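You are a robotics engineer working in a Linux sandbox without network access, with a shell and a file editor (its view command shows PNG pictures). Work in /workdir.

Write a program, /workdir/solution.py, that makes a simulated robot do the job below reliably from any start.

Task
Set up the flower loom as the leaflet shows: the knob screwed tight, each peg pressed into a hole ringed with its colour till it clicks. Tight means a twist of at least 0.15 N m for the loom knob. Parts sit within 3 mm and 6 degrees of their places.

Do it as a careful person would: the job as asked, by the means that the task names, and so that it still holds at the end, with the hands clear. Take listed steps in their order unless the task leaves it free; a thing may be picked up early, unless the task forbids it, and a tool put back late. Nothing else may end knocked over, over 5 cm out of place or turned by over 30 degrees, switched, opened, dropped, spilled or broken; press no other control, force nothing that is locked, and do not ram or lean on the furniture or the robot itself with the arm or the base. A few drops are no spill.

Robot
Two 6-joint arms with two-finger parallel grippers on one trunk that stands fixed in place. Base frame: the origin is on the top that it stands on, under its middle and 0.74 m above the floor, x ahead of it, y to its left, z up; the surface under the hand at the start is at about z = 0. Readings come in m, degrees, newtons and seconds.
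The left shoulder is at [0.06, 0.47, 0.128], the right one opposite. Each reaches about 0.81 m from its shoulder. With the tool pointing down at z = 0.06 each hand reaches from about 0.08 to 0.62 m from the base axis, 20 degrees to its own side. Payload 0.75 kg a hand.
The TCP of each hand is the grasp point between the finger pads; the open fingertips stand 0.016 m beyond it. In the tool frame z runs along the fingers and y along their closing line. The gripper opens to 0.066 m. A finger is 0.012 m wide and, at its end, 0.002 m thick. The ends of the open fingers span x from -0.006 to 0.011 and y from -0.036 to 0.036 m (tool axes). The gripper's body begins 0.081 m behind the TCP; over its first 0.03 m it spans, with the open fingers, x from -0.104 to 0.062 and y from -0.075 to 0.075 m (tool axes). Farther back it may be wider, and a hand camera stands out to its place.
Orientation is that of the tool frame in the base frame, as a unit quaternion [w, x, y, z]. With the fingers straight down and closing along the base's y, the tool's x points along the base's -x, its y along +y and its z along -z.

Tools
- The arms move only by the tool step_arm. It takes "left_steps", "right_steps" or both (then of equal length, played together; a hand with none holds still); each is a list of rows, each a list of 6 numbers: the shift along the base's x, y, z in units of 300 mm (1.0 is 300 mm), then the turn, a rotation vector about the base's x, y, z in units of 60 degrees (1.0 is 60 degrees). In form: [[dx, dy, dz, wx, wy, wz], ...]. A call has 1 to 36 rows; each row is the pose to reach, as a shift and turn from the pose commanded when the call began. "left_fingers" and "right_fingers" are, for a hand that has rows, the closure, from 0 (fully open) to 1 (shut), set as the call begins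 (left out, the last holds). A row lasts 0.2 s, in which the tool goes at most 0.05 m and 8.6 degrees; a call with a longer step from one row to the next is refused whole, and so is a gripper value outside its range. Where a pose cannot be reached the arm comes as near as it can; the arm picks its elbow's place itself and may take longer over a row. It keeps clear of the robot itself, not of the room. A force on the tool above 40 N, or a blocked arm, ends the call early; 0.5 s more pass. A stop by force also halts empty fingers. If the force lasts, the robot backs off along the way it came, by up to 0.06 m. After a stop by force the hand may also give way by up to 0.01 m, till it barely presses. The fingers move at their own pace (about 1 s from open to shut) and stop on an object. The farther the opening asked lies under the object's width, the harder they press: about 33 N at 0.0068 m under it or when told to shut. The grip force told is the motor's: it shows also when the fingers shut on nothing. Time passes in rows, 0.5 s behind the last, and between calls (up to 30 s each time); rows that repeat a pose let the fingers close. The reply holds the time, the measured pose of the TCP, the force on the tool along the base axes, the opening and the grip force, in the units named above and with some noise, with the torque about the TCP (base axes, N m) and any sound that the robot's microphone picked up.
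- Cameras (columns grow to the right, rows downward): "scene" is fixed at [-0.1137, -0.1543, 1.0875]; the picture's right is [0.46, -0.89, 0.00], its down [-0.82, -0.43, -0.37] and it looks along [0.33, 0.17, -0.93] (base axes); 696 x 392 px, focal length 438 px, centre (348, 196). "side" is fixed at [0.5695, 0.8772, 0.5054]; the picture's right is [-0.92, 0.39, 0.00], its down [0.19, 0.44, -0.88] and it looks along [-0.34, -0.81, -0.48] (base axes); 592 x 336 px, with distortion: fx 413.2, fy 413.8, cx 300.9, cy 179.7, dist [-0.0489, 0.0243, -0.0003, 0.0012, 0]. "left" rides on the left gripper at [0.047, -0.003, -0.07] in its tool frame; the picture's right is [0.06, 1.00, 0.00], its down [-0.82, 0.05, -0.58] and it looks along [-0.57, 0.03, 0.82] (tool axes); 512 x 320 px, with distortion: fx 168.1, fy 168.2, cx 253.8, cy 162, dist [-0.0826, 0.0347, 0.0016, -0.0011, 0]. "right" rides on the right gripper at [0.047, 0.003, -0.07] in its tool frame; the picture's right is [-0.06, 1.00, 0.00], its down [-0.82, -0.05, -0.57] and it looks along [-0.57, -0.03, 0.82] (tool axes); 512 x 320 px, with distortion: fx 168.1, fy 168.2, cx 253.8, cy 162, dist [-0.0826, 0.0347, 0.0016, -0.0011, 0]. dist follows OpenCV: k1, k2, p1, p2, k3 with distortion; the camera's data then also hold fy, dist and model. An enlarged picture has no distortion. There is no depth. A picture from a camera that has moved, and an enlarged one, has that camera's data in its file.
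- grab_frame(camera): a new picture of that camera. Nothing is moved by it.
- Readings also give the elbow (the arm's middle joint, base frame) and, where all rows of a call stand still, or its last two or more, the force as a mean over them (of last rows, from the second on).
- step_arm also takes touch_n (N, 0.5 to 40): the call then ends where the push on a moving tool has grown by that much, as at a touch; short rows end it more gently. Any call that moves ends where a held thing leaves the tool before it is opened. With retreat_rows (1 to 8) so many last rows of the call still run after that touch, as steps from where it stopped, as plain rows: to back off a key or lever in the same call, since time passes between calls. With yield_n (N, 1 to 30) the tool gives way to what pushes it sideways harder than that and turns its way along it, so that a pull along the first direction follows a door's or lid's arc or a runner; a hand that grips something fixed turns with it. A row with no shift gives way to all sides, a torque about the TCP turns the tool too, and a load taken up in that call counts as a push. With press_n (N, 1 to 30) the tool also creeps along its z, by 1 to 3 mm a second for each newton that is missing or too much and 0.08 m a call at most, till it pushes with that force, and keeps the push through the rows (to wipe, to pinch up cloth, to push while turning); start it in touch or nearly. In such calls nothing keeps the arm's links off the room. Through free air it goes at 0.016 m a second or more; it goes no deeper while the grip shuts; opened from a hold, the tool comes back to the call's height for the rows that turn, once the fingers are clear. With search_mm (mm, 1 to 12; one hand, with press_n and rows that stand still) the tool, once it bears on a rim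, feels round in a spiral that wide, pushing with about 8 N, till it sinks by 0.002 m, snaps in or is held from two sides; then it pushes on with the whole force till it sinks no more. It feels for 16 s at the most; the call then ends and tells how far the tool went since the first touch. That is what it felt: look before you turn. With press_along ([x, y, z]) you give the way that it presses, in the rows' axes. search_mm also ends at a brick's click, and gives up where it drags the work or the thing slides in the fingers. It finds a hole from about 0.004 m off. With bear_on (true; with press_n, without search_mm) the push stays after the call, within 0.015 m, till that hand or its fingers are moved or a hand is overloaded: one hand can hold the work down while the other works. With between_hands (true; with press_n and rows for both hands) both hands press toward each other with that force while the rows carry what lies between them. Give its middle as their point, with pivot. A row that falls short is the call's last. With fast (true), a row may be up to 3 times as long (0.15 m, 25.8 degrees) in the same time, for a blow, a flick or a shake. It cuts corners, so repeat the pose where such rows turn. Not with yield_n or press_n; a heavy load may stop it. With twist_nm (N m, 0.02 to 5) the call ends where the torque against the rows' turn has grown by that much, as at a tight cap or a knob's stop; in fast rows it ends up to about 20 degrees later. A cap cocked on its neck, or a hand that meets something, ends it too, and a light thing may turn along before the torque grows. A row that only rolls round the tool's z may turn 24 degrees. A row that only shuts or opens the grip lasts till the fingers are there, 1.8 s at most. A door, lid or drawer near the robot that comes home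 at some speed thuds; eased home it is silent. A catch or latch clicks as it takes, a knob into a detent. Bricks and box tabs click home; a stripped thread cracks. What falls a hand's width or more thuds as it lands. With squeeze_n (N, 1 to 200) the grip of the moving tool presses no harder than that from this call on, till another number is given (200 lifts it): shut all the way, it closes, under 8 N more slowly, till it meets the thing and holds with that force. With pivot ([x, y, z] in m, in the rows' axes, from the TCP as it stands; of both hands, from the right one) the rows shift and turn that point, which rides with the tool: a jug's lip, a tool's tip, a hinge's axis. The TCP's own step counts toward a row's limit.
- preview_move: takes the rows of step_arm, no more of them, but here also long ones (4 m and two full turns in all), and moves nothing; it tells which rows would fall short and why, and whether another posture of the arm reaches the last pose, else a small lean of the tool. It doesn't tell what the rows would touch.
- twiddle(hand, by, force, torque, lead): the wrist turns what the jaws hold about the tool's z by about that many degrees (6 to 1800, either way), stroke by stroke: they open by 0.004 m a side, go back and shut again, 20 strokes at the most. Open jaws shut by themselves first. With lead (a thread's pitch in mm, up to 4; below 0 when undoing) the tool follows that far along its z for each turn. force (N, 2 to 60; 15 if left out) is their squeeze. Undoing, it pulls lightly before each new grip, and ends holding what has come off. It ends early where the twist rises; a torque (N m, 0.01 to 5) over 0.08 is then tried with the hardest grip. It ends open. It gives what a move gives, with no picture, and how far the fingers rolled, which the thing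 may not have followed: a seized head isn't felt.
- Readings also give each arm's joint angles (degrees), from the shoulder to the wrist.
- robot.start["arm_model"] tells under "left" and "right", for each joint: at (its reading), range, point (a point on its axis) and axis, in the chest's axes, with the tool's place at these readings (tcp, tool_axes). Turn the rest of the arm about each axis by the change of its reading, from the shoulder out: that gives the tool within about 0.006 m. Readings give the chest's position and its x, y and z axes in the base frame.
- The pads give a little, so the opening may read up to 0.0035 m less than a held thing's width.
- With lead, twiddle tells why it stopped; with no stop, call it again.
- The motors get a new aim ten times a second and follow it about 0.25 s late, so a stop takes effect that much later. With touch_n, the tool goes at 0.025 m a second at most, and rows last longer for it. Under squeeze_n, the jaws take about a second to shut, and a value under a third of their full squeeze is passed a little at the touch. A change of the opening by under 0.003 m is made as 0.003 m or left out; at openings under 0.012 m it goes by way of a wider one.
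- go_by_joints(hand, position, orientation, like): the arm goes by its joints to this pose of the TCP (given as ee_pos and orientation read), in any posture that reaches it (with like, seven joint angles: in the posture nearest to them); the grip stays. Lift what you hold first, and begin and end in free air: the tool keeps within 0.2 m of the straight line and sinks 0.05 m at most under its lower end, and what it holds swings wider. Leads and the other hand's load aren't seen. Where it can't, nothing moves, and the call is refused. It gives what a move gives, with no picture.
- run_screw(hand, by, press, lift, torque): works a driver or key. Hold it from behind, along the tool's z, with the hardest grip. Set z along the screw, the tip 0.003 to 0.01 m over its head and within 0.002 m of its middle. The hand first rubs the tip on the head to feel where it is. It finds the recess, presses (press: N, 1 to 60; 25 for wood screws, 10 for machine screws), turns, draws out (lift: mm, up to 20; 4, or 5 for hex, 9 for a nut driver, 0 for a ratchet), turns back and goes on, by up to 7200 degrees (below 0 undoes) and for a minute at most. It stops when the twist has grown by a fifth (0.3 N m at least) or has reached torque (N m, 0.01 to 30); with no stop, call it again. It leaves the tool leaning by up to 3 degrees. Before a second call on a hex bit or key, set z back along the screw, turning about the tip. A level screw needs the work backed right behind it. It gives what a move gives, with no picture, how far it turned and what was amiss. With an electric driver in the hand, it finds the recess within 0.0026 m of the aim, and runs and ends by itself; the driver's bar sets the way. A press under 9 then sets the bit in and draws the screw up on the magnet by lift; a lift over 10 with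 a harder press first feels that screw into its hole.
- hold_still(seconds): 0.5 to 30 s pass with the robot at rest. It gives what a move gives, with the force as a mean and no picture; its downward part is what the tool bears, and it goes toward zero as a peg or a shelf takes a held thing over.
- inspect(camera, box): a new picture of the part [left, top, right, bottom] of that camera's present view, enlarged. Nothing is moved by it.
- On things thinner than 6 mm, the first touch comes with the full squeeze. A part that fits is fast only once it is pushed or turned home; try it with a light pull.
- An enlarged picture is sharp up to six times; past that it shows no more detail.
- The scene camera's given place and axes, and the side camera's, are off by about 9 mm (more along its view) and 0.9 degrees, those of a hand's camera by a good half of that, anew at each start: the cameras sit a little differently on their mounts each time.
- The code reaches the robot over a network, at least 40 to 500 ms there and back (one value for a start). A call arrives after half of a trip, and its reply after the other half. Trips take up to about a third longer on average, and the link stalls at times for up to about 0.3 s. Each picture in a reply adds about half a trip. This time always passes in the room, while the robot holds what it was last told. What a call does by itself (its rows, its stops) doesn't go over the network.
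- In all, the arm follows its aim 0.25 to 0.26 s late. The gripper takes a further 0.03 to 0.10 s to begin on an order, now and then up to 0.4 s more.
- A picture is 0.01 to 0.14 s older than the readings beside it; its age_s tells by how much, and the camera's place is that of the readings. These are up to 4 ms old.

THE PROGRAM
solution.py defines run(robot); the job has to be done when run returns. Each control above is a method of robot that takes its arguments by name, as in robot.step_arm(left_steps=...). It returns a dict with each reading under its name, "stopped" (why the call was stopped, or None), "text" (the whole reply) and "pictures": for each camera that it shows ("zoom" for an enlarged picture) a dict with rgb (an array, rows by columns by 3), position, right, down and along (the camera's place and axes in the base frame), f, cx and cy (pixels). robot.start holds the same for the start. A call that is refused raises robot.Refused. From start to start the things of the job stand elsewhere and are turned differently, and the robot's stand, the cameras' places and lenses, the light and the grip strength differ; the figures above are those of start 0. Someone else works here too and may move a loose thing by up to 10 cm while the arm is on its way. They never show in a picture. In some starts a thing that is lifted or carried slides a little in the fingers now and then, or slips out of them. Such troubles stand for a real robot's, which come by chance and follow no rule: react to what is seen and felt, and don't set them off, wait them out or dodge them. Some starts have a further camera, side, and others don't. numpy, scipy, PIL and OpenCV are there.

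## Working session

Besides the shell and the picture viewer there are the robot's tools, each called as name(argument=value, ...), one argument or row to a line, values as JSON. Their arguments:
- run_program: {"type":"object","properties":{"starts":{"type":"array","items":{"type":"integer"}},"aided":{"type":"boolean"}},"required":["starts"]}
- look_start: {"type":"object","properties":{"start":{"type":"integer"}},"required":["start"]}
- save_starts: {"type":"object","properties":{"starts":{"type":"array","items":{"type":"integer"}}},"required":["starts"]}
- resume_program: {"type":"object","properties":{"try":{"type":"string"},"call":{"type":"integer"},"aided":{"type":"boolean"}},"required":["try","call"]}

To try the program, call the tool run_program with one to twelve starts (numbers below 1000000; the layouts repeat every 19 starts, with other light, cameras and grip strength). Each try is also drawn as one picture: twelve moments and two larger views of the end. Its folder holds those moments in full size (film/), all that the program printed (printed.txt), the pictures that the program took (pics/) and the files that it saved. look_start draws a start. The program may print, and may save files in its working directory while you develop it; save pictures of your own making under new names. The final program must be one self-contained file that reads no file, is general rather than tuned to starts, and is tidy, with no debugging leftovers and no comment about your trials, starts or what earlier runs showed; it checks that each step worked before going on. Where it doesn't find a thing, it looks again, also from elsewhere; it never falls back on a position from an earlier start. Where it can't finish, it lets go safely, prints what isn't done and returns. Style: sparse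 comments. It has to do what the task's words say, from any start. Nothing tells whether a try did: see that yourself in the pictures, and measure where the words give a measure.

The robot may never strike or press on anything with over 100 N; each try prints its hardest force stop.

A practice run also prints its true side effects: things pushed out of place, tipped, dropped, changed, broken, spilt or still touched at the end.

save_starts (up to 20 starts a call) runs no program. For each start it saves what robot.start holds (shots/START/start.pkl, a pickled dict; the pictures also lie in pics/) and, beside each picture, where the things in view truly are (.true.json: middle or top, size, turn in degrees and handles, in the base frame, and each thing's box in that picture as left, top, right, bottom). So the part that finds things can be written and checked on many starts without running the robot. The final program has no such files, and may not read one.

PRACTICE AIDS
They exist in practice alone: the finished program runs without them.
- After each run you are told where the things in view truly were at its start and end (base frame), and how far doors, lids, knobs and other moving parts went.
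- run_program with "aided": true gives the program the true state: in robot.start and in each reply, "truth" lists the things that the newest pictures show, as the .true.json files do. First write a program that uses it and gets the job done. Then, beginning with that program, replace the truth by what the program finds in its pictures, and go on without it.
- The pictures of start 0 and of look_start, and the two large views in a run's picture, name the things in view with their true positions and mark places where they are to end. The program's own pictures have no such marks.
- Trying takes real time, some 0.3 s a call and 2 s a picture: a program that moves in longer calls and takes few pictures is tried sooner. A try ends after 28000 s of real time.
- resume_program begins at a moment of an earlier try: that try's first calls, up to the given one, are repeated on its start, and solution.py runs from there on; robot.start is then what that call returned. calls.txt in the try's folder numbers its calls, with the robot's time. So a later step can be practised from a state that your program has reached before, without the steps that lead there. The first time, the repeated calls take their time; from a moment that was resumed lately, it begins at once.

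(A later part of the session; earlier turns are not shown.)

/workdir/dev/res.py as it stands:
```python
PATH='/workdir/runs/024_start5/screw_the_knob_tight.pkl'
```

```bash
cd /workdir && wc -l src/*.py && cat src/j_pegs.py
```

```text
   139 src/a_base.py
   120 src/b_view.py
   225 src/c_parts.py
   281 src/d_arm.py
    92 src/e_room.py
    45 src/f_calib.py
   210 src/g_find.py
   242 src/h_job.py
   279 src/i_steps.py
   340 src/j_pegs.py
   121 src/k_run.py
  2094 total


# ---------------------------------------------------------------- pegs

PIN, HEAD = 11 * MM, 4.5 * MM
LEANS = np.array([15, 25, 35, 43]) * DEG


def head_grasp(lean):
    """The hand, in the frame of a peg that it holds from behind by the head."""
    R = rot([0, -lean, 0])
    return pose(R, UP * HEAD - R @ (TIP - UP * 7.5 * MM))


def head_touch(lean):
    """The shut hand, in the frame of a peg on whose head it presses."""
    R = rot([0, -lean, 0])
    return pose(R, -R @ (CORNER - [1.5 * MM, 0, 0]))


def spun(T, x=(1, 0, 0)):
    """The same peg, with its frame's x towards that direction."""
    return pose(axes(x, T[:3, 2]), T[:3, 3])


def peg_grasps(P, lean):
    """Ways to take a peg, as (drawback, hand's pose, opening, gap to the peg, kind); the drawbacks count like mm of room."""
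    axis, ways = P[:3, 2], []
    if abs(axis[2]) > .7:
        top = P if axis[2] < 0 else PEG.at(PEG.middle(P), -axis)
        for yaw, opening in itertools.product(np.arange(12) * np.pi / 6, (26, 19)):
            ways.append((0, spun(top, polar(1, yaw)) @ head_grasp(lean), opening, opening / 2 - 6, 'head' if axis[2] < 0 else 'any'))
    if abs(axis[2]) < .85:
        down = axes(UP, axis)[:, 0] * -1
        for flip, roll, lean, s, depth, (opening, aside) in itertools.product(
                (1, -1), (0, 12, -12, 25, -25), (0, 15, -15, 30, -30), (25, 22.5, 16, 30), (4.5, 3),
                ((24, 0), (18, 0), (14, 0), (18, 2.5), (18, -2.5), (13, .7), (13, -.7))):
            R = axes(-axis * flip, rot(axis * roll * DEG) @ down)
            tip = apply(P, UP * s * MM) + R @ [0, aside * MM, depth * MM]
            R = R @ rot([0, lean * DEG, 0])
            fit = flip > 0 and 22 < s < 26 and lean > -20
            drawback = abs(roll) / 25 + abs(lean) / 25 + abs(s - 25) / 8 + (4.5 - depth) / 2 + abs(aside) / 5 + (0 if fit else 2.5)
            ways.append((drawback, pose(R, tip - R @ TIP), opening, opening / 2 - abs(aside) - 4.4, 'shaft' if fit else 'any'))
        for flip, skew, lean, aside, (opening, ahead) in itertools.product(
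                (1, -1), (0, 7, -7, 14, -14), (0, 15, -15, 28, -28), (0, 2, -2), ((60, 0), (54, 0), (58, 3), (58, -3))):
            R = axes(np.cross(axis * flip, down), down) @ rot(UP * skew * DEG)
            tip = PEG.middle(P) + R @ [aside * MM, ahead * MM, (4 - abs(lean) / 20) * MM]
            R = R @ rot([0, lean * DEG, 0])
            drawback = 3 + abs(lean) / 25 + abs(aside) / 4 + abs(skew) / 14
            ways.append((drawback, pose(R, tip - R @ TIP), opening, opening / 2 - abs(ahead) - 24, 'ends'))
    return ways


class Pegger(Fitter):
    def holes(self, colour):
        """The empty holes of a colour, as (wheel, number)."""
        return [(wheel, k) for wheel in self.wheels for k in np.flatnonzero(wheel.tints == colour) if (wheel, k) not in self.seated]

    def peg_seat(self, hole, yaw=0.):
        wheel, k = hole
        return pose(rot(UP * yaw) @ DOWN, apply(self.wheels[wheel].T, wheel.holes[k]) + UP * (PEG.length - PIN))

    def plan_hole(self, arm, holes, grasps):
        """One of the holes, the peg's turn in it and the number of the first of the grasps that serves."""
        for hole in sorted(holes, key=lambda hole: dist(self.peg_seat(hole)[:2, 3], arm.shoulder[:2])):
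            blocks = self.obstacles(self.seated.get(hole))
            facing = np.arctan2(*(self.peg_seat(hole)[:3, 3] - arm.shoulder)[1::-1])
            for margin, (k, G), swing in itertools.product((9 * DEG, 3 * DEG), enumerate(grasps), (0, 20, -20, 40, -40, 70, -70)):
                T = self.peg_seat(hole, facing + swing * DEG) @ G
                if all(arm.ik(shifted(T, UP * h), margin) is not None for h in (0, .06)) and clearance(hand_at(T, 24 * MM), blocks) > 3 * MM:
                    return hole, facing + swing * DEG, k
        raise Failed(f'the {arm.name} hand cannot reach the hole')

    def lean_for(self, arm, colour):
        return LEANS[self.plan_hole(arm, self.holes(colour), [head_grasp(lean) for lean in LEANS])[2]]

    def note_peg(self, peg):
        """Enters a peg as loose, or as standing in its hole."""
        for hole in self.holes(peg.colour):
            if dist(peg.middle, PEG.middle(self.peg_seat(hole))) < 7 * MM and peg.T[2, 2] < -.95:
                peg.T, self.seated[hole] = self.peg_seat(hole), peg
                return
        self.pegs.append(peg)

    def study_pegs(self, arm, place, radius=.06):
        """Looks at a place from two sides and takes the pegs there anew; returns those seen well."""
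        views = self.views_round(arm, place, radius, 2, 24 * DEG, .1 + radius)
        self.trays = [fit_tray(T, views) for T in self.trays]
        levels = np.array([10, 26] + [48, 34] * bool(dist(place[:2], self.base[:2, 3]) < PLATE + radius)) * MM

        def inside(peg):
            away = dist(peg.middle[:2], place[:2])
            clear = all(view.clear(peg.middle, 14 * MM * view.scale(peg.middle)) and view.steepness(peg.middle) > .6 for view in views)
            return away < .02 or away < radius and clear

        old = sorted(filter(inside, self.pegs), key=lambda peg: dist(peg.middle, place))
        self.pegs = rest = [peg for peg in self.pegs if peg not in old]
        new = []
        for colour in COLOURS:
            known = [peg for peg in old if peg.colour == colour]
            for T in find_pegs(self.peg_shots(views, colour, rest), (.02, .02, .01, 1, .4), [peg.T for peg in known], levels):
                peg = Thing(PEG, T, colour)
                peg.inherit(known)
                new += [peg] * (inside(peg) or all(dist(other.middle, peg.middle) > .03 for other in rest if other.colour == colour))
        note('pegs', *[f'{p.colour} {p.middle * 1e3} {p.T[:3, 2] * 100}' for p in new], 'before', len(old))
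        for peg in new:
            self.note_peg(peg)
        return [peg for peg in new if inside(peg) and peg in self.pegs]

    def trace_peg(self, peg, T, views, give, reaches=(6 * MM, 2 * MM)):
        shots = self.peg_shots(views, peg.colour, [other for other in self.pegs if other is not peg])
        T, overlap = PEG.trace(T, shots, give, reaches)
        if overlap < .55:
            raise Failed(f'a {peg.colour} peg is not where it should be')
        return T

    def peg_in_hand(self, arm, view=None):
        self.check_hold(arm)
        view = view or arm.look(PEG.middle(arm.T @ arm.grip), .03)
        T = self.trace_peg(arm.held, arm.T @ arm.grip, [view], (2 * MM, 2 * MM, 2 * MM, .15, .15), (8 * MM, 2 * MM))
        note('peg in hand', arm.name, apply(arm.grip, UP * HEAD) * 1e3, arm.grip[:3, 2] * 100, '->', apply(inv(arm.T) @ T, UP * HEAD) * 1e3, (inv(arm.T) @ T)[:3, 2] * 100)
        arm.grip = inv(arm.T) @ T

    def plan_peg(self, arm, peg):
        """The grasp with the most room for the fingers, other than those tried; loose pegs nearby give way a little."""
        close = lambda blocks: [block for block in blocks if block.gaps(peg.middle[None])[0] < .2]
        grounds, stands = close(self.grounds()), close(self.stands())
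        floors = [block for block in grounds if block.half[0] > .09]
        loose = close(block for other in self.pegs if other is not peg for block in other.blocks())
        firm = close(self.room() + [block for thing in self.things() if thing not in self.pegs for block in thing.blocks()])
        firm += [block for block in grounds if block not in floors]
        lean = self.lean_for(arm, peg.colour) if abs(peg.T[2, 2]) > .7 else 0
        ways = [(drawback + 2.5 * sum(dist(difference(G, T)[3:], 0) < 20 * DEG for T in peg.tried), G, *way)
                for drawback, G, *way in peg_grasps(peg.T, lean)]
        best = (-20,)
        for drawback, G, opening, gap, kind in sorted(ways, key=lambda way: way[0] - min(way[3], 4)):
            if min(gap, 4) - drawback <= best[0]:
                break
            balls = hand_at(G, opening * MM)
            hard, soft, floor, berth = (clearance(balls, blocks) / MM for blocks in (firm, loose, floors, stands))
            room = min(gap, 4, hard, 3 * hard - 3, soft + 1, 3 * floor + 7, berth / 2)
            if room - drawback > best[0] and all(arm.ik(T, 4 * DEG) is not None for T in (G, backed(G, .045), shifted(G, UP * .05))):
                best = room - drawback, G, opening * MM, kind, np.array([gap, hard, soft, floor, berth]), drawback
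        if len(best) == 1:
            raise Failed(f'a {peg.colour} peg is out of reach')
        note('plan', best[3], best[2] * 1e3, *best[4:], 'tool z', best[1][:3, 2] * 100)
        return best[1:4]

    def take_peg(self, arm, peg):
        """Takes up a peg; returns the kind of grasp."""
        G, opening, kind = self.plan_peg(arm, peg)
        peg.tried.append(G)
        self.move(arm, backed(G, .04), opening=opening, rest=3)
        T = self.trace_peg(peg, peg.T, [arm.look(peg.middle, .035)], (4 * MM, 4 * MM, .5 * MM, .1, .02))
        note('hover', (PEG.middle(T) - peg.middle) * 1e3, T[:3, 2] * 100)
        G, peg.T = T @ inv(peg.T) @ G, T
        widths = dict(shaft=(5, 12.5), head=(6, 13), ends=(41, 50), any=(3, 13))[kind]
        self.take(arm, peg, G, opening, widths, 14 * MM, 1.3 * MM if opening > 20 * MM else .9 * MM, 14 if kind == 'ends' else 200)
        arm.line(shifted(arm.T, (-peg.T[:3, 2] if kind == 'head' else UP) * .04), .06)
        self.check_hold(arm)
        return kind

    def free_spots(self, arm):
        """Places on the table or a tray with nothing near them, the nearest first."""
        patch = np.vstack([polar(r, np.arange(12) * np.pi / 6, 3 * MM) for r in (8 * MM, 20 * MM, 32 * MM, 42 * MM)])
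        blocks = self.obstacles()
        spots = np.array(list(itertools.product(np.arange(.06, .5, .02), np.arange(.1, .46, .02) * arm.side, (0, 6 * MM))))
        for spot in sorted(spots, key=lambda spot: dist(spot, arm.T[:3, 3])):
            gaps = np.min([block.gaps(spot + patch) for block in blocks], 0)
            if .24 < dist(spot[:2], arm.shoulder[:2]) < .5 and gaps.min() > 0 and gaps.max() < 6 * MM:
                yield spot

    def lay_down(self, arm):
        """Lays the held peg on a free spot."""
        axis = arm.grip[:3, 2]
        lean = min(np.arange(-40, 41, 2) * DEG, key=lambda lean: abs((rot([0, lean, 0]) @ axis)[2]) + abs(lean) / 20)
        for spot, swing in itertools.product(itertools.islice(self.free_spots(arm), 12), (0, 60, -60, 120, -120, 180)):
            T = pose(rot(UP * (np.arctan2(*(spot - arm.shoulder)[1::-1]) + swing * DEG)) @ DOWN @ rot([0, lean, 0]))
            balls = np.vstack([hand_at(T, arm.width), np.c_[apply(T @ arm.grip, PEG.balls[:, :3]), PEG.balls[:, 3]]])
            T = shifted(T, spot - PEG.middle(T @ arm.grip) * [1, 1, 0] + UP * (MM - (balls[:, 2] - balls[:, 3]).min()))
            if arm.ik(T) is not None and self.fits(arm, shifted(T, UP * .04), .015, self.obstacles()) is not None:
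                self.move(arm, shifted(T, UP * .04))
                arm.glide(shifted(T, UP * .012))
                arm.line(T, .03)
                arm.held.visits, arm.held.tried = 0, []
                return self.release(arm, min(arm.width + 14 * MM, OPEN))
        raise Failed('there is no free spot for a peg')

    def meetings(self, giver, lean):
        """Poses of the peg in which it can pass from hand to hand, the best first."""
        taker, key = self.other(giver), (giver.name, lean)
        if key not in self.known_meetings:
            options = []
            for x, y, z, yaw, dip, spin in itertools.product((.18, .26, .34), (.02, .1, .18), (.13, .17), range(0, 141, 20),
                                                             (20, 35, 50, 65), (-50, -25, 0, 25, 50)):
                axis = polar(np.cos(dip * DEG), yaw * DEG * giver.side, -np.sin(dip * DEG))
                P = pose(rot(axis * spin * DEG) @ axes(-UP, axis), np.array([x, y * giver.side, z]) - axis * 25 * MM)
                postures = [giver.ik(P @ pose(axes([0, 0, -1], [1, 0, 0]), UP * 25 * MM)), taker.ik(P @ head_grasp(lean))]
                if all(q is not None and q[4] > 38 * DEG for q in postures):
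                    cost = sum(.5 * abs(q[3]) + .2 * abs(q[5]) + .5 * abs(q[4] - 80 * DEG) + 30 * (arm.stretch(q) - .37) ** 2 for arm, q in zip((giver, taker), postures))
                    options.append((cost + 8 * z - 5 * min(dist(P[:2, 3], self.base[:2, 3]), .17), P))
            self.known_meetings[key] = [P for _, P in sorted(options, key=lambda option: option[0])]
        return self.known_meetings[key]

    def plan_meeting(self, giver, lean):
        taker, blocks = self.other(giver), self.obstacles()
        grip = spun(giver.grip, UP)
        for P in self.meetings(giver, lean):
            T, G = P @ inv(grip), P @ head_grasp(lean)
            given = [self.fits(giver, backed(T, gap), .02, blocks) for gap in (0, .04)]
            taken = [self.fits(taker, backed(G, gap), .02, blocks) for gap in (-.005, .045)]
            if all(q is not None and q[4] > 30 * DEG for q in given + taken):
                if between(giver.balls(given[0])[HAND_BODY], taker.balls(taken[0])[HAND_BODY]) > 10 * MM:
                    return T
        raise Failed('the hands cannot meet')

    def pass_peg(self, giver):
        """The other hand takes the peg, which this one holds by its shaft, by the head."""
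        taker, peg = self.other(giver), giver.held
        lean = self.lean_for(taker, peg.colour)
        self.move(giver, self.plan_meeting(giver, lean), rest=3)
        self.peg_in_hand(giver)
        if abs(giver.grip[0, 2]) < .75 or apply(inv(giver.grip), TIP - UP * 4.5 * MM)[2] < 20 * MM:
            raise Failed('a peg lies badly in the fingers')
        peg.T = giver.T @ spun(giver.grip, UP)
        self.move(taker, backed(peg.T @ head_grasp(lean), .045), opening=26 * MM, rest=3)
        views = []
        for gap, give in ((.02, .008), (None, .003)):
            views.append(taker.look(peg.middle, .03))
            for side in (1, -1):
                views[-1].hidden |= views[-1].hull(hand_at(giver.T, giver.width)[(HAND[:, 4] == side) & (HAND[:, 2] > -.03), :3] + peg.T[:3, 3] - (giver.T @ giver.grip)[:3, 3])
            T = self.trace_peg(peg, peg.T, views, (give, give, give, .04, .04), (12 * MM, 5 * MM, 2 * MM) if gap else (3 * MM, 1.5 * MM))
            note('taker sees', apply(inv(peg.T), T[:3, 3]) * 1e3, peg.T[:3, :3].T @ T[:3, 2] * 100)
            peg.T = T
            if gap:
                taker.glide(backed(peg.T @ head_grasp(lean), gap), rest=3)
        self.take(taker, peg, peg.T @ head_grasp(lean), 26 * MM, (6, 13), 9 * MM, lead=False)
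        giver.held = None
        giver.fingers(26 * MM)
        giver.line(backed(giver.T, .04))
        return taker

    def press(self, arm, T, forces, done=lambda: False):
        """Pushes the hand down to T, harder and harder till there is a click."""
        q = arm.polished(arm.ik(T, DEG), T)
        with suppress(Stopped):
            for force in forces:
                if 'snap' in arm.heard or done():
                    break
                arm.lean(q, -force * UP, rest=3)
                note('  press', force, (arm.T - T)[:3, 3] * 1e3, arm.force, arm.width * 1e3, arm.heard)

    def push_in(self, arm, T):
        """Feels the held peg's pin into its hole and pushes it towards the hand's pose T; False if it met the rim."""
        pin = apply(arm.grip, UP * PEG.length)
        height = lambda: (apply(arm.T, pin) - apply(T, pin))[2]
        arm.line_up(shifted(T, UP * (PIN + 4 * MM)), -UP, MM, pin)
        for rim in np.array([9.6, 8.2, 7]) * MM:
            arm.line(shifted(T, UP * max(min(height(), PIN) - 4 * MM, 0)), .03)
            note('  feel', (apply(arm.T, pin) - apply(T, pin)) * 1e3, arm.force, arm.heard)
            if height() > rim:
                return False
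            if height() < 4.5 * MM:
                break
        self.press(arm, shifted(arm.T, -UP * height()), (7, 12, 17, 22), lambda: height() < -3 * MM)
        return True

    def seat_peg(self, arm):
        peg = arm.held
        self.peg_in_hand(arm)
        if arm.grip[2, 2] < .6:
            raise Failed('a peg lies badly in the fingers')
        hole, yaw, _ = self.plan_hole(arm, self.holes(peg.colour), [inv(spun(arm.grip))])
        over = lambda height: shifted(self.peg_seat(hole, yaw), UP * height) @ inv(spun(arm.grip))
        self.move(arm, over(PIN + .047), rest=3)
        self.follow_loom(arm.look(apply(self.peg_seat(hole), UP * PEG.length), .07))
        for aside in GROPING[:8]:
            arm.glide(over(PIN + .022), .06, rest=3)
            view = arm.look(apply(self.peg_seat(hole), UP * 18 * MM), .045)
            self.follow_loom(view, .8)
            self.peg_in_hand(arm, view)
            arm.heard = ''
            inside = self.push_in(arm, shifted(over(0), aside))
            peg.clicked = 'snap' in arm.heard
            if inside and not peg.clicked:
                self.peg_in_hand(arm)
                off = apply(arm.T @ arm.grip, UP * PEG.length) - apply(self.peg_seat(hole), UP * PEG.length)
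                inside = off[2] < 6 * MM and dist(off[:2], 0) < 5 * MM and (arm.T @ arm.grip)[2, 2] < -.98
            note('seated', hole[0].name, hole[1], inside, peg.clicked, (apply(arm.T @ arm.grip, UP * PEG.length) - apply(self.peg_seat(hole), UP * PEG.length)) * 1e3)
            if inside or peg.clicked:
                self.pegs.remove(peg)
                self.seated[hole], peg.presses, arm.grip = peg, 0, inv(arm.T) @ self.peg_seat(hole)
                return self.release(arm, 24 * MM)
            arm.line(shifted(arm.T, UP * .014), .06, rest=0)
        raise Failed('a peg does not go into its hole')

    def check_peg(self, hole, views):
        """Looks whether a peg stands in its hole; if not, it is taken for loose again."""
        peg = self.seated[hole]
        points = apply(peg.T, np.vstack([polar(2.5 * MM, np.arange(4) * np.pi / 2, s * MM) for s in (2, 6, 12)]))
        shares = [(view.sample(view.score(peg.colour), view.project(points)) > 1).mean() for view in views if view.clear(points[0])]
        note('check', hole[0].name, hole[1], np.array(shares) * 100)
        if max(shares, default=1) < .4:
            self.pegs.append(self.seated.pop(hole))
            raise Failed(f'a {peg.colour} peg is not in its hole')

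    def press_home(self, hole):
        """Presses a peg that has not clicked yet with the shut fingertips."""
        peg, touches = self.seated[hole], [head_touch(lean) for lean in LEANS]
        arm = self.by_reach(peg.middle)[0]
        _, yaw, k = self.plan_hole(arm, [hole], touches)
        over = lambda height: shifted(self.peg_seat(hole, yaw), UP * height) @ touches[k]
        self.move(arm, over(.05), opening=OPEN, rest=3)
        view = arm.look(peg.middle, .06)
        self.follow_loom(view, .8)
        self.check_peg(hole, [view])
        arm.glide(over(.025), opening=0)
        arm.line_up(over(.012), -UP, MM)
        arm.heard, peg.presses = '', peg.presses + 1
        arm.line(over(0), .03)
        self.press(arm, over(0), (6, 12, 18, 24, 29)[:2 + peg.presses])
        peg.clicked = 'snap' in arm.heard
        arm.line(shifted(arm.T, UP * .04), opening=24 * MM)

    def fit_peg(self, colour):
        """Puts in one peg of that colour; one that lies awkwardly is only laid down elsewhere."""
        loose = [peg for peg in self.pegs if peg.colour == colour]
        if not loose:
            raise Lost(f'no loose {colour} peg was found')
        peg = min(loose, key=lambda peg: (peg.visits, -peg.middle[2]))
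        arm, place = self.by_reach(peg.middle)[0], peg.middle
        peg.visits += 1
        found = [peg for peg in self.study_pegs(arm, place) if peg.colour == colour]
        if not found:
            return self.study_pegs(arm, place, .13)
        kind = self.take_peg(arm, min(found, key=lambda peg: dist(peg.middle, place)))
        if kind in ('head', 'shaft'):
            self.seat_peg(arm if kind == 'head' else self.pass_peg(arm))
        else:
            self.lay_down(arm)
```

```bash
cd /workdir && cat src/k_run.py && cat build.sh res.sh lg.sh && ls dev
```

```text
# ---------------------------------------------------------------- the job

class Job(Pegger):
    def missing(self):
        count = lambda colour: sum(peg.colour == colour for peg in [*self.pegs, *self.seated.values()])
        return self.knob is None or any(count(colour) < 4 for colour in COLOURS)

    def look_round(self):
        """Takes stock of the table; looks from more places while something is missing."""
        before, spread = self.pegs, .025 * self.calibrated
        views = [] if self.calibrated else self.prepare()
        self.calibrated = True
        for places in SURVEYS:
            if not views or places is not SURVEYS[0]:
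                views += [view for arm in self.arms for view in self.survey(arm, places, spread=spread)]
            try:
                self.take_stock(views)
                if self.mounted:
                    arm = self.by_reach(self.base[:3, 3])[0]
                    self.study_loom(arm)
                    if self.missing():
                        self.study_pegs(arm, self.base[:3, 3] + UP * WHEEL_TOP, .13)
            except Lost:
                if places is SURVEYS[-1]:
                    raise
                continue
            if not self.missing():
                break
        for peg in self.pegs:
            peg.inherit(before)
        note('stock', [sum(p.colour == c for p in self.pegs) for c in COLOURS], self.knob and self.knob.middle * 1e3)
        self.unsure = False

    def check_pegs(self):
        views = self.study_loom(self.by_reach(self.base[:3, 3])[0])
        for hole in list(self.seated):
            self.check_peg(hole, views)
        self.checked = True

    def steps(self, presses=3):
        """What is still to do, in the leaflet's order; a peg that does not click is pressed so many times."""
        steps = [(f'put on the {wheel.name}', self.mount_wheel, wheel) for wheel in (RING, DISC) if self.wheels.get(wheel) not in self.mounted]
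        steps += [('put on the knob', self.set_knob)] * (self.knob not in self.mounted)
        steps += [('screw the knob tight', self.tighten_knob)] * (not self.tight)
        for colour in COLOURS:
            own = [(hole, peg) for hole, peg in self.seated.items() if peg.colour == colour]
            steps += [(f'make {colour} peg {k + 1} click', self.press_home, hole)
                      for k, (hole, peg) in enumerate(own) if not peg.clicked and peg.presses < presses]
            steps += [(f'press in {colour} peg {k + 1}', self.fit_peg, colour) for k in range(len(own), 4)]
        return steps + [('check the pegs', self.check_pegs)] * (not self.checked)

    def put_back(self, arm):
        if arm.held.part is PEG:
            return self.lay_down(arm)
        T = arm.held.T @ inv(arm.grip)
        self.move(arm, shifted(T, UP * .05), speed=.1)
        arm.glide(shifted(T, UP * .015))
        arm.line(T, .03)
        self.release(arm, 44 * MM)

    def set_down_here(self, arm):
        """Lowers the hand till it meets something, and lets go."""
        T = arm.T
        while arm.T[2, 3] < T[2, 3] + 7 * MM and T[2, 3] > .02 and arm.straight(shifted(T, -UP * 8 * MM)):
            T = shifted(T, -UP * 8 * MM)
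            arm.line(T, .04)
        self.release(arm, min(arm.width + 14 * MM, OPEN))

    def regrip(self, arm):
        arm.fingers(0)
        self.check_hold(arm)

    def withdraw(self, arm):
        if arm.gripping and not arm.held:
            arm.fingers(min(arm.width + 12 * MM, OPEN), squeeze_n=200)
        ways = [shifted(arm.T, UP * .04), backed(arm.T, .04)]
        for T in ways if arm.held else ways[::-1]:
            if not arm.parked and arm.straight(T):
                return arm.line(T, .06)

    def attempt(self, name, action, *what):
        try:
            action(*what)
            return True
        except Exception as trouble:
            print(f'Could not {name} this time: {trouble}.')
            explain(trouble)
            self.unsure |= isinstance(trouble, Lost)
            return False

    def clear_hands(self):
        """Puts down what the hands hold, and takes them out of the way."""
        for action in (self.regrip, self.withdraw, self.put_back, self.set_down_here, self.park):
            for arm in sorted(self.arms, key=lambda arm: bool(arm.held)):
                if arm.held or action in (self.withdraw, self.park):
                    self.attempt(f'clear the {arm.name} hand', action, arm)

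    def work(self):
        attempts = Counter()
        while self.steps():
            step = ('look round', self.look_round) if self.unsure else self.steps()[0]
            name = self.steps()[0][0]
            attempts[name] += 2 if self.unsure else 1
            if attempts[name] > 16:
                break
            note('STEP', step[0])
            if self.attempt(*step):
                checkpoint(self, step[0])
            else:
                self.unsure |= attempts[name] % 5 == 0
                self.clear_hands()
        self.clear_hands()


def run(robot):
    job = Job(robot)
    job.work()
    undone = [name for name, *_ in job.steps(presses=np.inf)]
    print('Not done: ' + '; '.join(undone) + '.' if undone else 'The loom is set up.')
#!/bin/bash
# build.sh [dev files...]
cd /workdir; cat src/*.py > solution.py
for f in "$@"; do cat dev/$f.py >> solution.py; done
python3 -c "import ast;ast.parse(open('solution.py').read())"; wc -l solution.py
#!/bin/bash
# res.sh RUN/STATE [last step] [stop at failure]
cd /workdir; echo "run = resumed('$1', '${2:-none}', ${3:-False})" > dev/res.py; ./build.sh dbg res
grep -h "saved $(basename $1) " runs/$(dirname $1)/log.txt
#!/bin/bash
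sed 's/np.float64//g; s/  */ /g; s/\[ /[/g; s/ \]/]/g' /workdir/runs/$1/log.txt | grep -v "${2:- trace}" | cut -c1-${3:-220}
__pycache__
cal0.pkl
cal0.py
cal1.py
dbg.py
e1.py
e10.py
e2.py
e3.py
e4.py
e5.py
e6.py
e7.py
e8.py
e9.py
ed.py
fake.py
fr1.py
geo1.py
geo2.py
k0.py
l5.py
m1.py
m2.py
m3.py
m4.py
m5.py
off.py
ortho.py
p2.py
p4.py
res.py
src_024
t1.py
t10.py
t11.py
t12.py
t13.py
t14.py
t15.py
t2.py
t20.py
t21.py
t22.py
t3.py
t4.py
t5.py
t6.py
t7.py
t8.py
t9.py
x_knob.py
x_knob2.py
x_prev.py
```

```bash
cd /workdir && cat src/a_base.py src/b_view.py src/c_parts.py
```

```text
"""Assembles the flower loom: ring, disc and knob, then the pegs colour by colour."""
import itertools
from collections import Counter
from contextlib import suppress

import cv2
import numpy as np
from scipy import ndimage
from scipy.optimize import least_squares
from scipy.spatial.distance import cdist

MM = 1e-3
DEG = np.pi / 180
UP = np.array([0., 0., 1.])
DOWN = np.diag([-1., 1., -1.])


class Failed(Exception):
    pass


class Lost(Failed):
    """A thing has to be sought all over the table."""


class Stopped(Failed):
    """The robot ended a move early."""


# ---------------------------------------------------------------- geometry

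def unit(v):
    return np.asarray(v, float) / np.linalg.norm(v)


def rot(v):
    return cv2.Rodrigues(np.asarray(v, float))[0]


def rotvec(R):
    return cv2.Rodrigues(np.ascontiguousarray(R[:3, :3], float))[0].ravel()


def pose(R=np.eye(3), p=(0, 0, 0)):
    T = np.eye(4)
    T[:3, :3], T[:3, 3] = R, p
    return T


def flat(x, y, z, yaw):
    return pose(rot(UP * yaw), (x, y, z))


def inv(T):
    return pose(T[:3, :3].T, -T[:3, :3].T @ T[:3, 3])


def apply(T, points):
    return np.asarray(points) @ T[:3, :3].T + T[:3, 3]


def shifted(T, d):
    return pose(T[:3, :3], T[:3, 3] + d)


def backed(T, d):
    return shifted(T, -T[:3, 2] * d)


def nudged(T, x):
    return pose(rot(x[3:6]) @ T[:3, :3], T[:3, 3] + x[:3])


def difference(A, B):
    return np.r_[A[:3, 3] - B[:3, 3], rotvec(A[:3, :3] @ B[:3, :3].T)]


def axes(x, z):
    z = unit(z)
    y = unit(np.cross(z, x))
    return np.c_[np.cross(y, z), y, z]


def yaw_of(T):
    return np.arctan2(T[1, 0], T[0, 0])


def tilt_of(T):
    return np.arccos(np.clip(T[2, 2], -1, 1))


def levelled(T):
    return flat(*T[:3, 3], yaw_of(T))


def wrap(angle, period=2 * np.pi):
    return (angle + period / 2) % period - period / 2


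def polar(radius, angles, z=0.):
    angles = np.asarray(angles, float)
    return np.stack([radius * np.cos(angles), radius * np.sin(angles), np.full_like(angles, z)], -1)


def dist(a, b):
    return np.linalg.norm(np.asarray(a) - b, axis=-1)


def quaternion_matrix(q):
    w, x, y, z = unit(q)
    return np.array([[1 - 2 * (y * y + z * z), 2 * (x * y - w * z), 2 * (x * z + w * y)],
                     [2 * (x * y + w * z), 1 - 2 * (x * x + z * z), 2 * (y * z - w * x)],
                     [2 * (x * z - w * y), 2 * (y * z + w * x), 1 - 2 * (x * x + y * y)]])


def quaternion(R):
    v = rotvec(R)
    angle = np.linalg.norm(v)
    return np.r_[np.cos(angle / 2), v * np.sinc(angle / (2 * np.pi)) / 2]


def solve(misses, x, scales, rounds=25):
    """Damped least squares; `scales` are sizes of comparable weight for the unknowns."""
    r, damping = misses(x), 1e-3
    for _ in range(rounds):
        J = np.array([(misses(x + d * .02) - r) / .02 for d in np.diag(scales)]).T
        H = J.T @ J
        for _ in range(6):
            step = -np.linalg.solve(H + damping * np.diag(np.diag(H) + 1e-6), J.T @ r)
            trial = misses(x + step * scales)
            if trial @ trial < r @ r:
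                break
            damping *= 8
        else:
            break
        x, r, damping = x + step * scales, trial, damping / 4
        if np.abs(step).max() < .02:
            break
    return x, r @ r

# ---------------------------------------------------------------- pictures

def camera_pose(picture):
    return pose(axes(picture['right'], picture['along']), picture['position'])


def grown(mask, pixels):
    return (cv2.distanceTransform(1 - mask, cv2.DIST_L2, 3) <= pixels).astype(np.uint8)


def blobs(mask, least):
    """The pixels of each patch of a mask with at least that area."""
    count, labels, stats, _ = cv2.connectedComponentsWithStats(mask.astype(np.uint8))
    return [np.argwhere(labels == k)[:, ::-1] for k in range(1, count) if stats[k, 4] >= least]


class View:
    """An undistorted picture with the pose of its camera."""

    def __init__(self, picture, T, arm=None, q=None):
        self.rgb, self.f, self.T, self.arm, self.q = picture['rgb'], picture['f'], T, arm, q
        self.centre = np.array([picture['cx'], picture['cy']])
        self.size = np.array(self.rgb.shape[1::-1])
        self.hidden = np.zeros(self.rgb.shape[:2], np.uint8)
        self.balance((0, 0))

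    def balance(self, tint):
        self.tint, self._scores = tint, None

    def project(self, points):
        c = apply(inv(self.T), points)
        return c[..., :2] / np.maximum(c[..., 2:], 1e-3) * self.f + self.centre

    def shows(self, points, margin=0):
        px = self.project(points)
        return ((px >= margin) & (px <= self.size - 1 - margin)).all(-1)

    def clear(self, point, margin=8):
        return self.shows(point, margin) and not self.sample(self.hidden, self.project([point]))[0]

    def steepness(self, point):
        return unit(self.T[:3, 3] - point)[2]

    def rays(self, px):
        n = (np.asarray(px, float) - self.centre) / self.f
        d = np.concatenate([n, np.ones_like(n[..., :1])], -1) @ self.T[:3, :3].T
        return d / np.linalg.norm(d, axis=-1, keepdims=True)

    def on_plane(self, px, z):
        d = self.rays(px)
        return self.T[:3, 3] + d * (z - self.T[2, 3]) / np.minimum(d[..., 2:], -1e-3)

    def scale(self, point):
        """Pixels per metre at a point."""
        return self.f / max(apply(inv(self.T), point)[2], 1e-3)

    def score(self, colour):
        """Above 1 where a pixel has that colour, whatever its brightness."""
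        if self._scores is None:
            smooth = cv2.GaussianBlur(self.rgb.astype(np.float32), (0, 0), .7)
            log = np.log(smooth + 4)
            u, v = log[..., 0] - log[..., 1] - self.tint[0], log[..., 2] - log[..., 1] - self.tint[1]
            light = smooth.max(-1)
            lit = np.clip(light / 30, 0, 1)
            self._scores = dict(
                purple=np.minimum(v / .25, (u + .1) / .1) * lit, red=np.minimum((u + .6 * v) / .5, (u - v) / .3) * lit,
                teal=-u / .4 * lit, yellow=(-v - .7 * np.maximum(u, 0)) / .55 * lit,
                wood=u / .1, u=u, v=v, light=light, pale=smooth.min(-1))
        return self._scores[colour]

    def sample(self, image, px):
        return ndimage.map_coordinates(image, [px[..., 1], px[..., 0]], order=1, mode='nearest')

    def mask(self, colour):
        return (self.score(colour) > 1).astype(np.uint8)

    def edge(self, mask, within, count):
        """Points on the edge of a mask, where the picture is half way between the colours on both sides."""
        contours, _ = cv2.findContours(mask & grown(within, 3), cv2.RETR_EXTERNAL, cv2.CHAIN_APPROX_NONE)
        px = np.vstack([c[:, 0] for c in contours] + [np.zeros((0, 2))])
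        px = px[((px > 3) & (px < self.size - 4)).all(1) & (self.sample(within & ~self.hidden, px) > .5)]
        px = px[np.linspace(0, len(px) - 1, min(count, len(px))).astype(int)]
        soft = cv2.GaussianBlur(mask.astype(np.float32), (0, 0), 2)
        inward = np.stack([self.sample(cv2.Sobel(soft, cv2.CV_32F, *d), px) for d in ((1, 0), (0, 1))], -1)
        inward /= dist(inward, 0)[:, None] + 1e-9
        steps = np.linspace(-3, 3, 13)[:, None]
        for _ in range(2):
            across = px[:, None] - inward[:, None] * steps
            colours = np.stack([self.sample(self.rgb[..., k].astype(np.float32), across) for k in range(3)], -1)
            colours -= colours[:, -2:].mean(1, keepdims=True)
            contrast = colours[:, :2].mean(1)
            share = np.einsum('nkc,nc->nk', colours, contrast) / (dist(contrast, 0)[:, None] ** 2 + 1)
            px = px - inward * (np.clip(share, -.2, 1.2).mean(1, keepdims=True) - .5) * 6.5
        return px[dist(contrast, 0) > 14]

    def outline(self, mask, within, count=120):
        return self.T[:3, 3], self.rays(self.edge(mask, within, count))

    def hull(self, points):
        mask = np.zeros(self.rgb.shape[:2], np.uint8)
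        px = np.clip(self.project(points), -4000, 4000)
        cv2.fillConvexPoly(mask, cv2.convexHull(np.round(px).astype(np.int32)), 1)
        return mask

    def rims(self, colour):
        """Middles and diameters, in pixels, of the whole coloured rims round holes."""
        contours, tree = cv2.findContours(self.mask(colour), cv2.RETR_CCOMP, cv2.CHAIN_APPROX_NONE)
        found = []
        for i, contour in enumerate(contours):
            px = contour[:, 0]
            if tree[0, i, 3] >= 0 or tree[0, i, 2] < 0 or len(px) < 16:
                continue
            if px.min() < 1 or (px > self.size - 2).any():
                continue
            middle, (minor, major), _ = cv2.fitEllipse(contour)
            if minor > .35 * major and abs(cv2.contourArea(contour) / (np.pi * minor * major / 4) - 1) < .035:
                found.append((*middle, major))
        return np.array(found).reshape(-1, 3)


# ---------------------------------------------------------------- the parts

RIM = 8.5 * MM
PLATE, PLATE_TOP, WHEEL_TOP, STUD_TOP = 98 * MM, 28 * MM, 42 * MM, 70 * MM


class Rims:
    """Holes with coloured rims, in the plane z = 0."""

    def __init__(self, holes, tints):
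        self.holes, self.tints = np.array(holes), np.array(tints)

    def spot(self, view, T, reach):
        """The whole rims that show near where this pose puts them, as (hole numbers, pixels)."""
        holes, index, px = apply(T, self.holes), [], []
        for colour in sorted(set(self.tints)):
            for *middle, size in view.rims(colour):
                away = np.where(self.tints == colour, dist(view.project(holes), middle), np.inf)
                scale = view.scale(holes[away.argmin()])
                if away.min() < reach * scale and .7 < size / scale / (2 * RIM) < 1.8:
                    index.append(away.argmin())
                    px.append(middle)
        return np.array(index, int), np.array(px)

    def misses(self, T, view, index, px):
        """How far, in mm, the rims were seen from where this pose puts them."""
        holes = apply(T, self.holes[index])
        return ((view.project(holes) - px) / view.scale(holes.mean(0)) / MM).ravel()

    def landings(self, T, eye, rays, colour):
        """For rays at rims of one colour: where each lands, from the nearest hole, and that hole's number."""
        eye, rays = apply(inv(T), eye), rays @ T[:3, :3]
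        points, own = eye - rays * eye[2] / rays[:, 2:], np.flatnonzero(self.tints == colour)
        index = own[cdist(points, self.holes[own]).argmin(1)]
        return (points - self.holes[index])[:, :2], index

    def gaps(self, T, outlines):
        return np.concatenate([dist(self.landings(T, *outline)[0], 0) - RIM for outline in outlines])

    def trace(self, T, views, give, reach):
        """Fits the pose to all that shows of the rims' edges; returns it and the share seen of each rim."""
        start, give, scales = T, np.array(give), np.repeat([MM, .01], 3)
        edges = [(*view.outline(view.mask(colour), 1 - view.hidden, 3000), colour) for view in views for colour in sorted(set(self.tints))]
        whole = [(view, *found) for view in views for found in [self.spot(view, T, reach)] if len(found[0])]
        if sum(len(index) for _, index, _ in whole) > 2:
            misses = lambda x: np.concatenate([self.misses(nudged(start, x), *sighting) for sighting in whole] + [.15 * x / give])
            x = least_squares(misses, np.zeros(6), x_scale=give, loss='soft_l1', f_scale=.3).x
        else:
            steps = np.linspace(-reach, reach, 2 * int(reach / (1.5 * MM)) + 1)
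            sparse = [(eye, rays[::len(rays) // 250 + 1], colour) for eye, rays, colour in edges]
            x = max((np.array([a, b, 0, 0, 0, 0]) for a in steps for b in steps),
                    key=lambda x: np.exp(-(self.gaps(nudged(start, x), sparse) / MM) ** 2).sum())
        for band in (2.2 * MM, MM):
            outlines = []
            for eye, rays, colour in edges:
                rays = rays[np.abs(self.gaps(nudged(start, x), [(eye, rays, colour)])) < band]
                outlines.append((eye, rays[::len(rays) // 200 + 1], colour))

            def misses(x):
                gaps = self.gaps(nudged(start, x), outlines) / (band / 3)
                return np.r_[.3 * gaps / np.hypot(1, gaps), x / give]

            x, _ = solve(misses, x, scales, 12)
        seen = np.zeros((len(self.holes), 12), bool)
        for outline in outlines:
            points, index = self.landings(nudged(start, x), *outline)
            on = np.abs(dist(points, 0) - RIM) < .5 * MM
            seen[index[on], (np.arctan2(*points[on].T) // (np.pi / 6)).astype(int) % 12] = True
        note('   trace', sum(len(w[1]) for w in whole), seen.sum(1))
        return nudged(start, x), seen.mean(1)


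class Wheel(Rims):
    """The ring or the disc. Its frame lies in its top face, with x through a hole of the first colour."""

    def __init__(self, name, colours, circle, turn, tubes):
        super().__init__(polar(circle, np.arange(8) * np.pi / 4), colours * 4)
        self.name, self.colours, self.circle, self.turn = name, colours, circle, turn
        self.tubes = np.array(tubes) * MM
        self.radius = self.tubes[0, 0]
        self.balls = np.c_[polar(circle, np.arange(24) * np.pi / 12, -7 * MM), [13 * MM] * 24]

    def middle(self, T):
        return T[:3, 3]

    def cover(self, view, T):
        return view.hull(apply(T, np.vstack([polar(r, np.arange(24) * np.pi / 12, z) for r, *ends, _ in self.tubes for z in ends])))

    def match(self, view, z, yaw=0.):
        """The wheel's pose, taken as level at height z, and its rims as (hole numbers, pixels)."""
        rims = np.array([(k, *r) for k, colour in enumerate(self.colours) for r in view.rims(colour)]).reshape(-1, 4)
        places = view.on_plane(rims[:, 1:3], z)
        sizes = np.array([r[3] / view.scale(p) / (2 * RIM) for r, p in zip(rims, places)])
        keep = (sizes > .7) & (sizes < 1.8)
        kind, px, xy = rims[keep, 0].astype(int), rims[keep, 1:3], places[keep] @ [1, 1j, 0]
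        model = self.holes @ [1, 1j, 0]
        best = (2, None, None)
        for i, j in itertools.combinations(range(len(xy)), 2):
            for k in range(kind[j], 8, 2):
                if k == kind[i]:
                    continue
                turn = (xy[j] - xy[i]) / (model[k] - model[kind[i]])
                if abs(abs(turn) - 1) > .15:
                    continue
                gaps = np.abs(xy[:, None] - xy[i] - turn * (model - model[kind[i]]))
                gaps[kind[:, None] != np.arange(8) % 2] = 1
                misses = gaps.min(1) / (.15 * self.circle)
                quality = np.clip(1 - misses ** 2, 0, 1).sum()
                if quality > best[0] + 1e-6:
                    best = (quality, misses < 1, gaps.argmin(1))
        if best[0] < 2.5:
            return None
        xy, px, index = xy[best[1]], px[best[1]], best[2][best[1]]
        turn = np.angle(np.vdot(model[index] - model[index].mean(), xy - xy.mean()))
        middle = xy.mean() - np.exp(1j * turn) * model[index].mean()
        quarters = int(np.round(wrap(turn - yaw) / (np.pi / 2)))
        return flat(middle.real, middle.imag, z, turn - quarters * np.pi / 2), (index + 2 * quarters) % 8, px


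RING = Wheel('ring', ('teal', 'yellow'), 75 * MM, 0, [(88, -14, 0, 62)])
DISC = Wheel('disc', ('purple', 'red'), 43 * MM, 22.5 * DEG, [(56, -14, 0, 0), (15, 0, 16, 0)])


class Solid:
    """A turned part, given by its outline (mm along z from the top, mm of radius)."""

    CELL, PAD = .2 * MM, 30 * MM

    def __init__(self, name, outline, tubes):
        self.name, self.outline, self.tubes = name, np.array(outline) * MM, np.array(tubes) * MM
        self.length, self.radius = self.outline.max(0)
        shape = np.round((self.outline.max(0) + [2 * self.PAD, self.PAD]) / self.CELL).astype(int)
        cells = np.moveaxis(np.indices(shape), 0, -1) * self.CELL - [self.PAD, 0]
        corners = np.vstack([[0, 0], self.outline, [self.length, 0]])
        self.depth = np.min([dist(cells, a + np.clip((cells - a) @ (b - a) / ((b - a) @ (b - a)), 0, 1)[..., None] * (b - a))
                             for a, b in zip(corners, corners[1:])], 0)
        self.depth[cells[..., 1] < np.interp(cells[..., 0], *self.outline.T, left=-1, right=-1)] *= -1
        self.balls = np.array([(0, 0, s, self.radius) for s in np.linspace(self.radius, self.length - self.radius, 7)])

    def middle(self, T):
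        return T[:3, 3] + T[:3, 2] * self.length / 2

    def at(self, middle, axis):
        axis = unit(axis)
        return pose(axes(UP if abs(axis[2]) < .9 else [1, 0, 0], axis), middle - axis * self.length / 2)

    def gaps(self, T, eye, rays):
        """How far each ray passes from the surface; below 0 where it cuts the part."""
        eye, rays = apply(inv(T), eye), rays @ T[:3, :3]
        reach = np.hypot(self.length / 2, self.radius)
        t = rays @ (UP * self.length / 2 - eye)
        for span in (np.linspace(-reach, reach, 31), np.linspace(-reach, reach, 13) / 18):
            x, y, z = (eye[k] + (t[:, None] + span) * rays[:, k:k + 1] for k in range(3))
            depth = ndimage.map_coordinates(self.depth, [(z + self.PAD) / self.CELL, np.hypot(x, y) / self.CELL], order=1, mode='nearest')
            t = t + span[depth.argmin(1)]
        return depth.min(1)

    def cover(self, view, T):
        """The pixels that the part takes up."""
        rings = [apply(T, polar(r, np.arange(16) * np.pi / 8, s)) for s, r in self.outline]
        return np.bitwise_or.reduce([view.hull(np.vstack(pair)) for pair in zip(rings, rings[1:])])

    def fit(self, T, outlines, give, coarse=True):
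        """Moves the part till it touches the rays of the outlines, given as (eye, rays)."""
        middle = self.middle(T)

        def posed(x):
            R = T[:3, :3] @ rot([x[3], x[4], 0])
            return pose(R, middle + x[:3] - R[:, 2] * self.length / 2)

        def misses(x, scale):
            gaps = np.concatenate([self.gaps(posed(x), eye, rays) for eye, rays in outlines]) / scale
            return np.r_[np.sign(gaps) * np.sqrt(np.log1p(gaps ** 2)) if scale > MM else gaps / np.hypot(1, gaps), x / give]

        x = np.zeros(5)
        for scale in [2 * MM] * coarse + [.6 * MM]:
            x, _ = solve(lambda x: misses(x, scale), x, np.repeat([MM, .04], [3, 2]), 12)
        return posed(x)

    def overlap(self, T, shots):
        """The share of the part that lies on the masks of the shots, given as (view, mask)."""
        both = seen = 0
        for view, mask in shots:
            cover, area = self.cover(view, T) & ~view.hidden, view.scale(self.middle(T)) ** 2
            both, seen = both + (cover & mask).sum() / area, seen + cover.sum() / area
        return both / (seen + (5 * MM) ** 2)

    def trace(self, T, shots, give, reaches=(7 * MM, 2.5 * MM)):
        """Fits the part to the edges of the masks near it; returns its pose and overlap."""
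        count = 40 + 120 // max(1, len(shots))
        for reach in reaches:
            outlines = [view.outline(mask, grown(self.cover(view, T), reach * view.scale(self.middle(T))), count) for view, mask in shots]
            outlines = [(eye, rays) for eye, rays in outlines if len(rays) > 8]
            if not outlines:
                return T, 0.
            T = self.fit(T, outlines, np.array(give), reach > 3 * MM)
        return T, self.overlap(T, shots)


PEG = Solid('peg', [(0, 3.9), (2.6, 5.9), (6.5, 5.9), (8.7, 4.4), (32.7, 4.4), (35.2, 6), (36.9, 6), (37, 2.9), (47, 2.9), (48, 1.8)],
            [(6, 0, 8, 0), (4.4, 0, 48, 0), (6, 34, 37, 0)])
KNOB = Solid('knob', [(0, 12.5), (4, 13.7), (16, 13.7), (20, 12.5)], [(14, 0, 20, 0)])
COLOURS = ('purple', 'red', 'teal', 'yellow')


class Thing:
    """A part on the table, on the loom or in a hand."""

    def __init__(self, part, T, colour=None):
        self.part, self.T, self.colour = part, T, colour
        self.visits, self.tried, self.presses, self.clicked = 0, [], 0, False

    def inherit(self, things):
        """Takes over the attempts made at a thing that was seen in the same place before."""
        for other in things:
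            if other.colour == self.colour and dist(other.middle, self.middle) < .015:
                self.visits, self.tried = other.visits, other.tried

    @property
    def middle(self):
        return self.part.middle(self.T)

    def blocks(self):
        return [tube(self.T, *size) for size in self.part.tubes]
```

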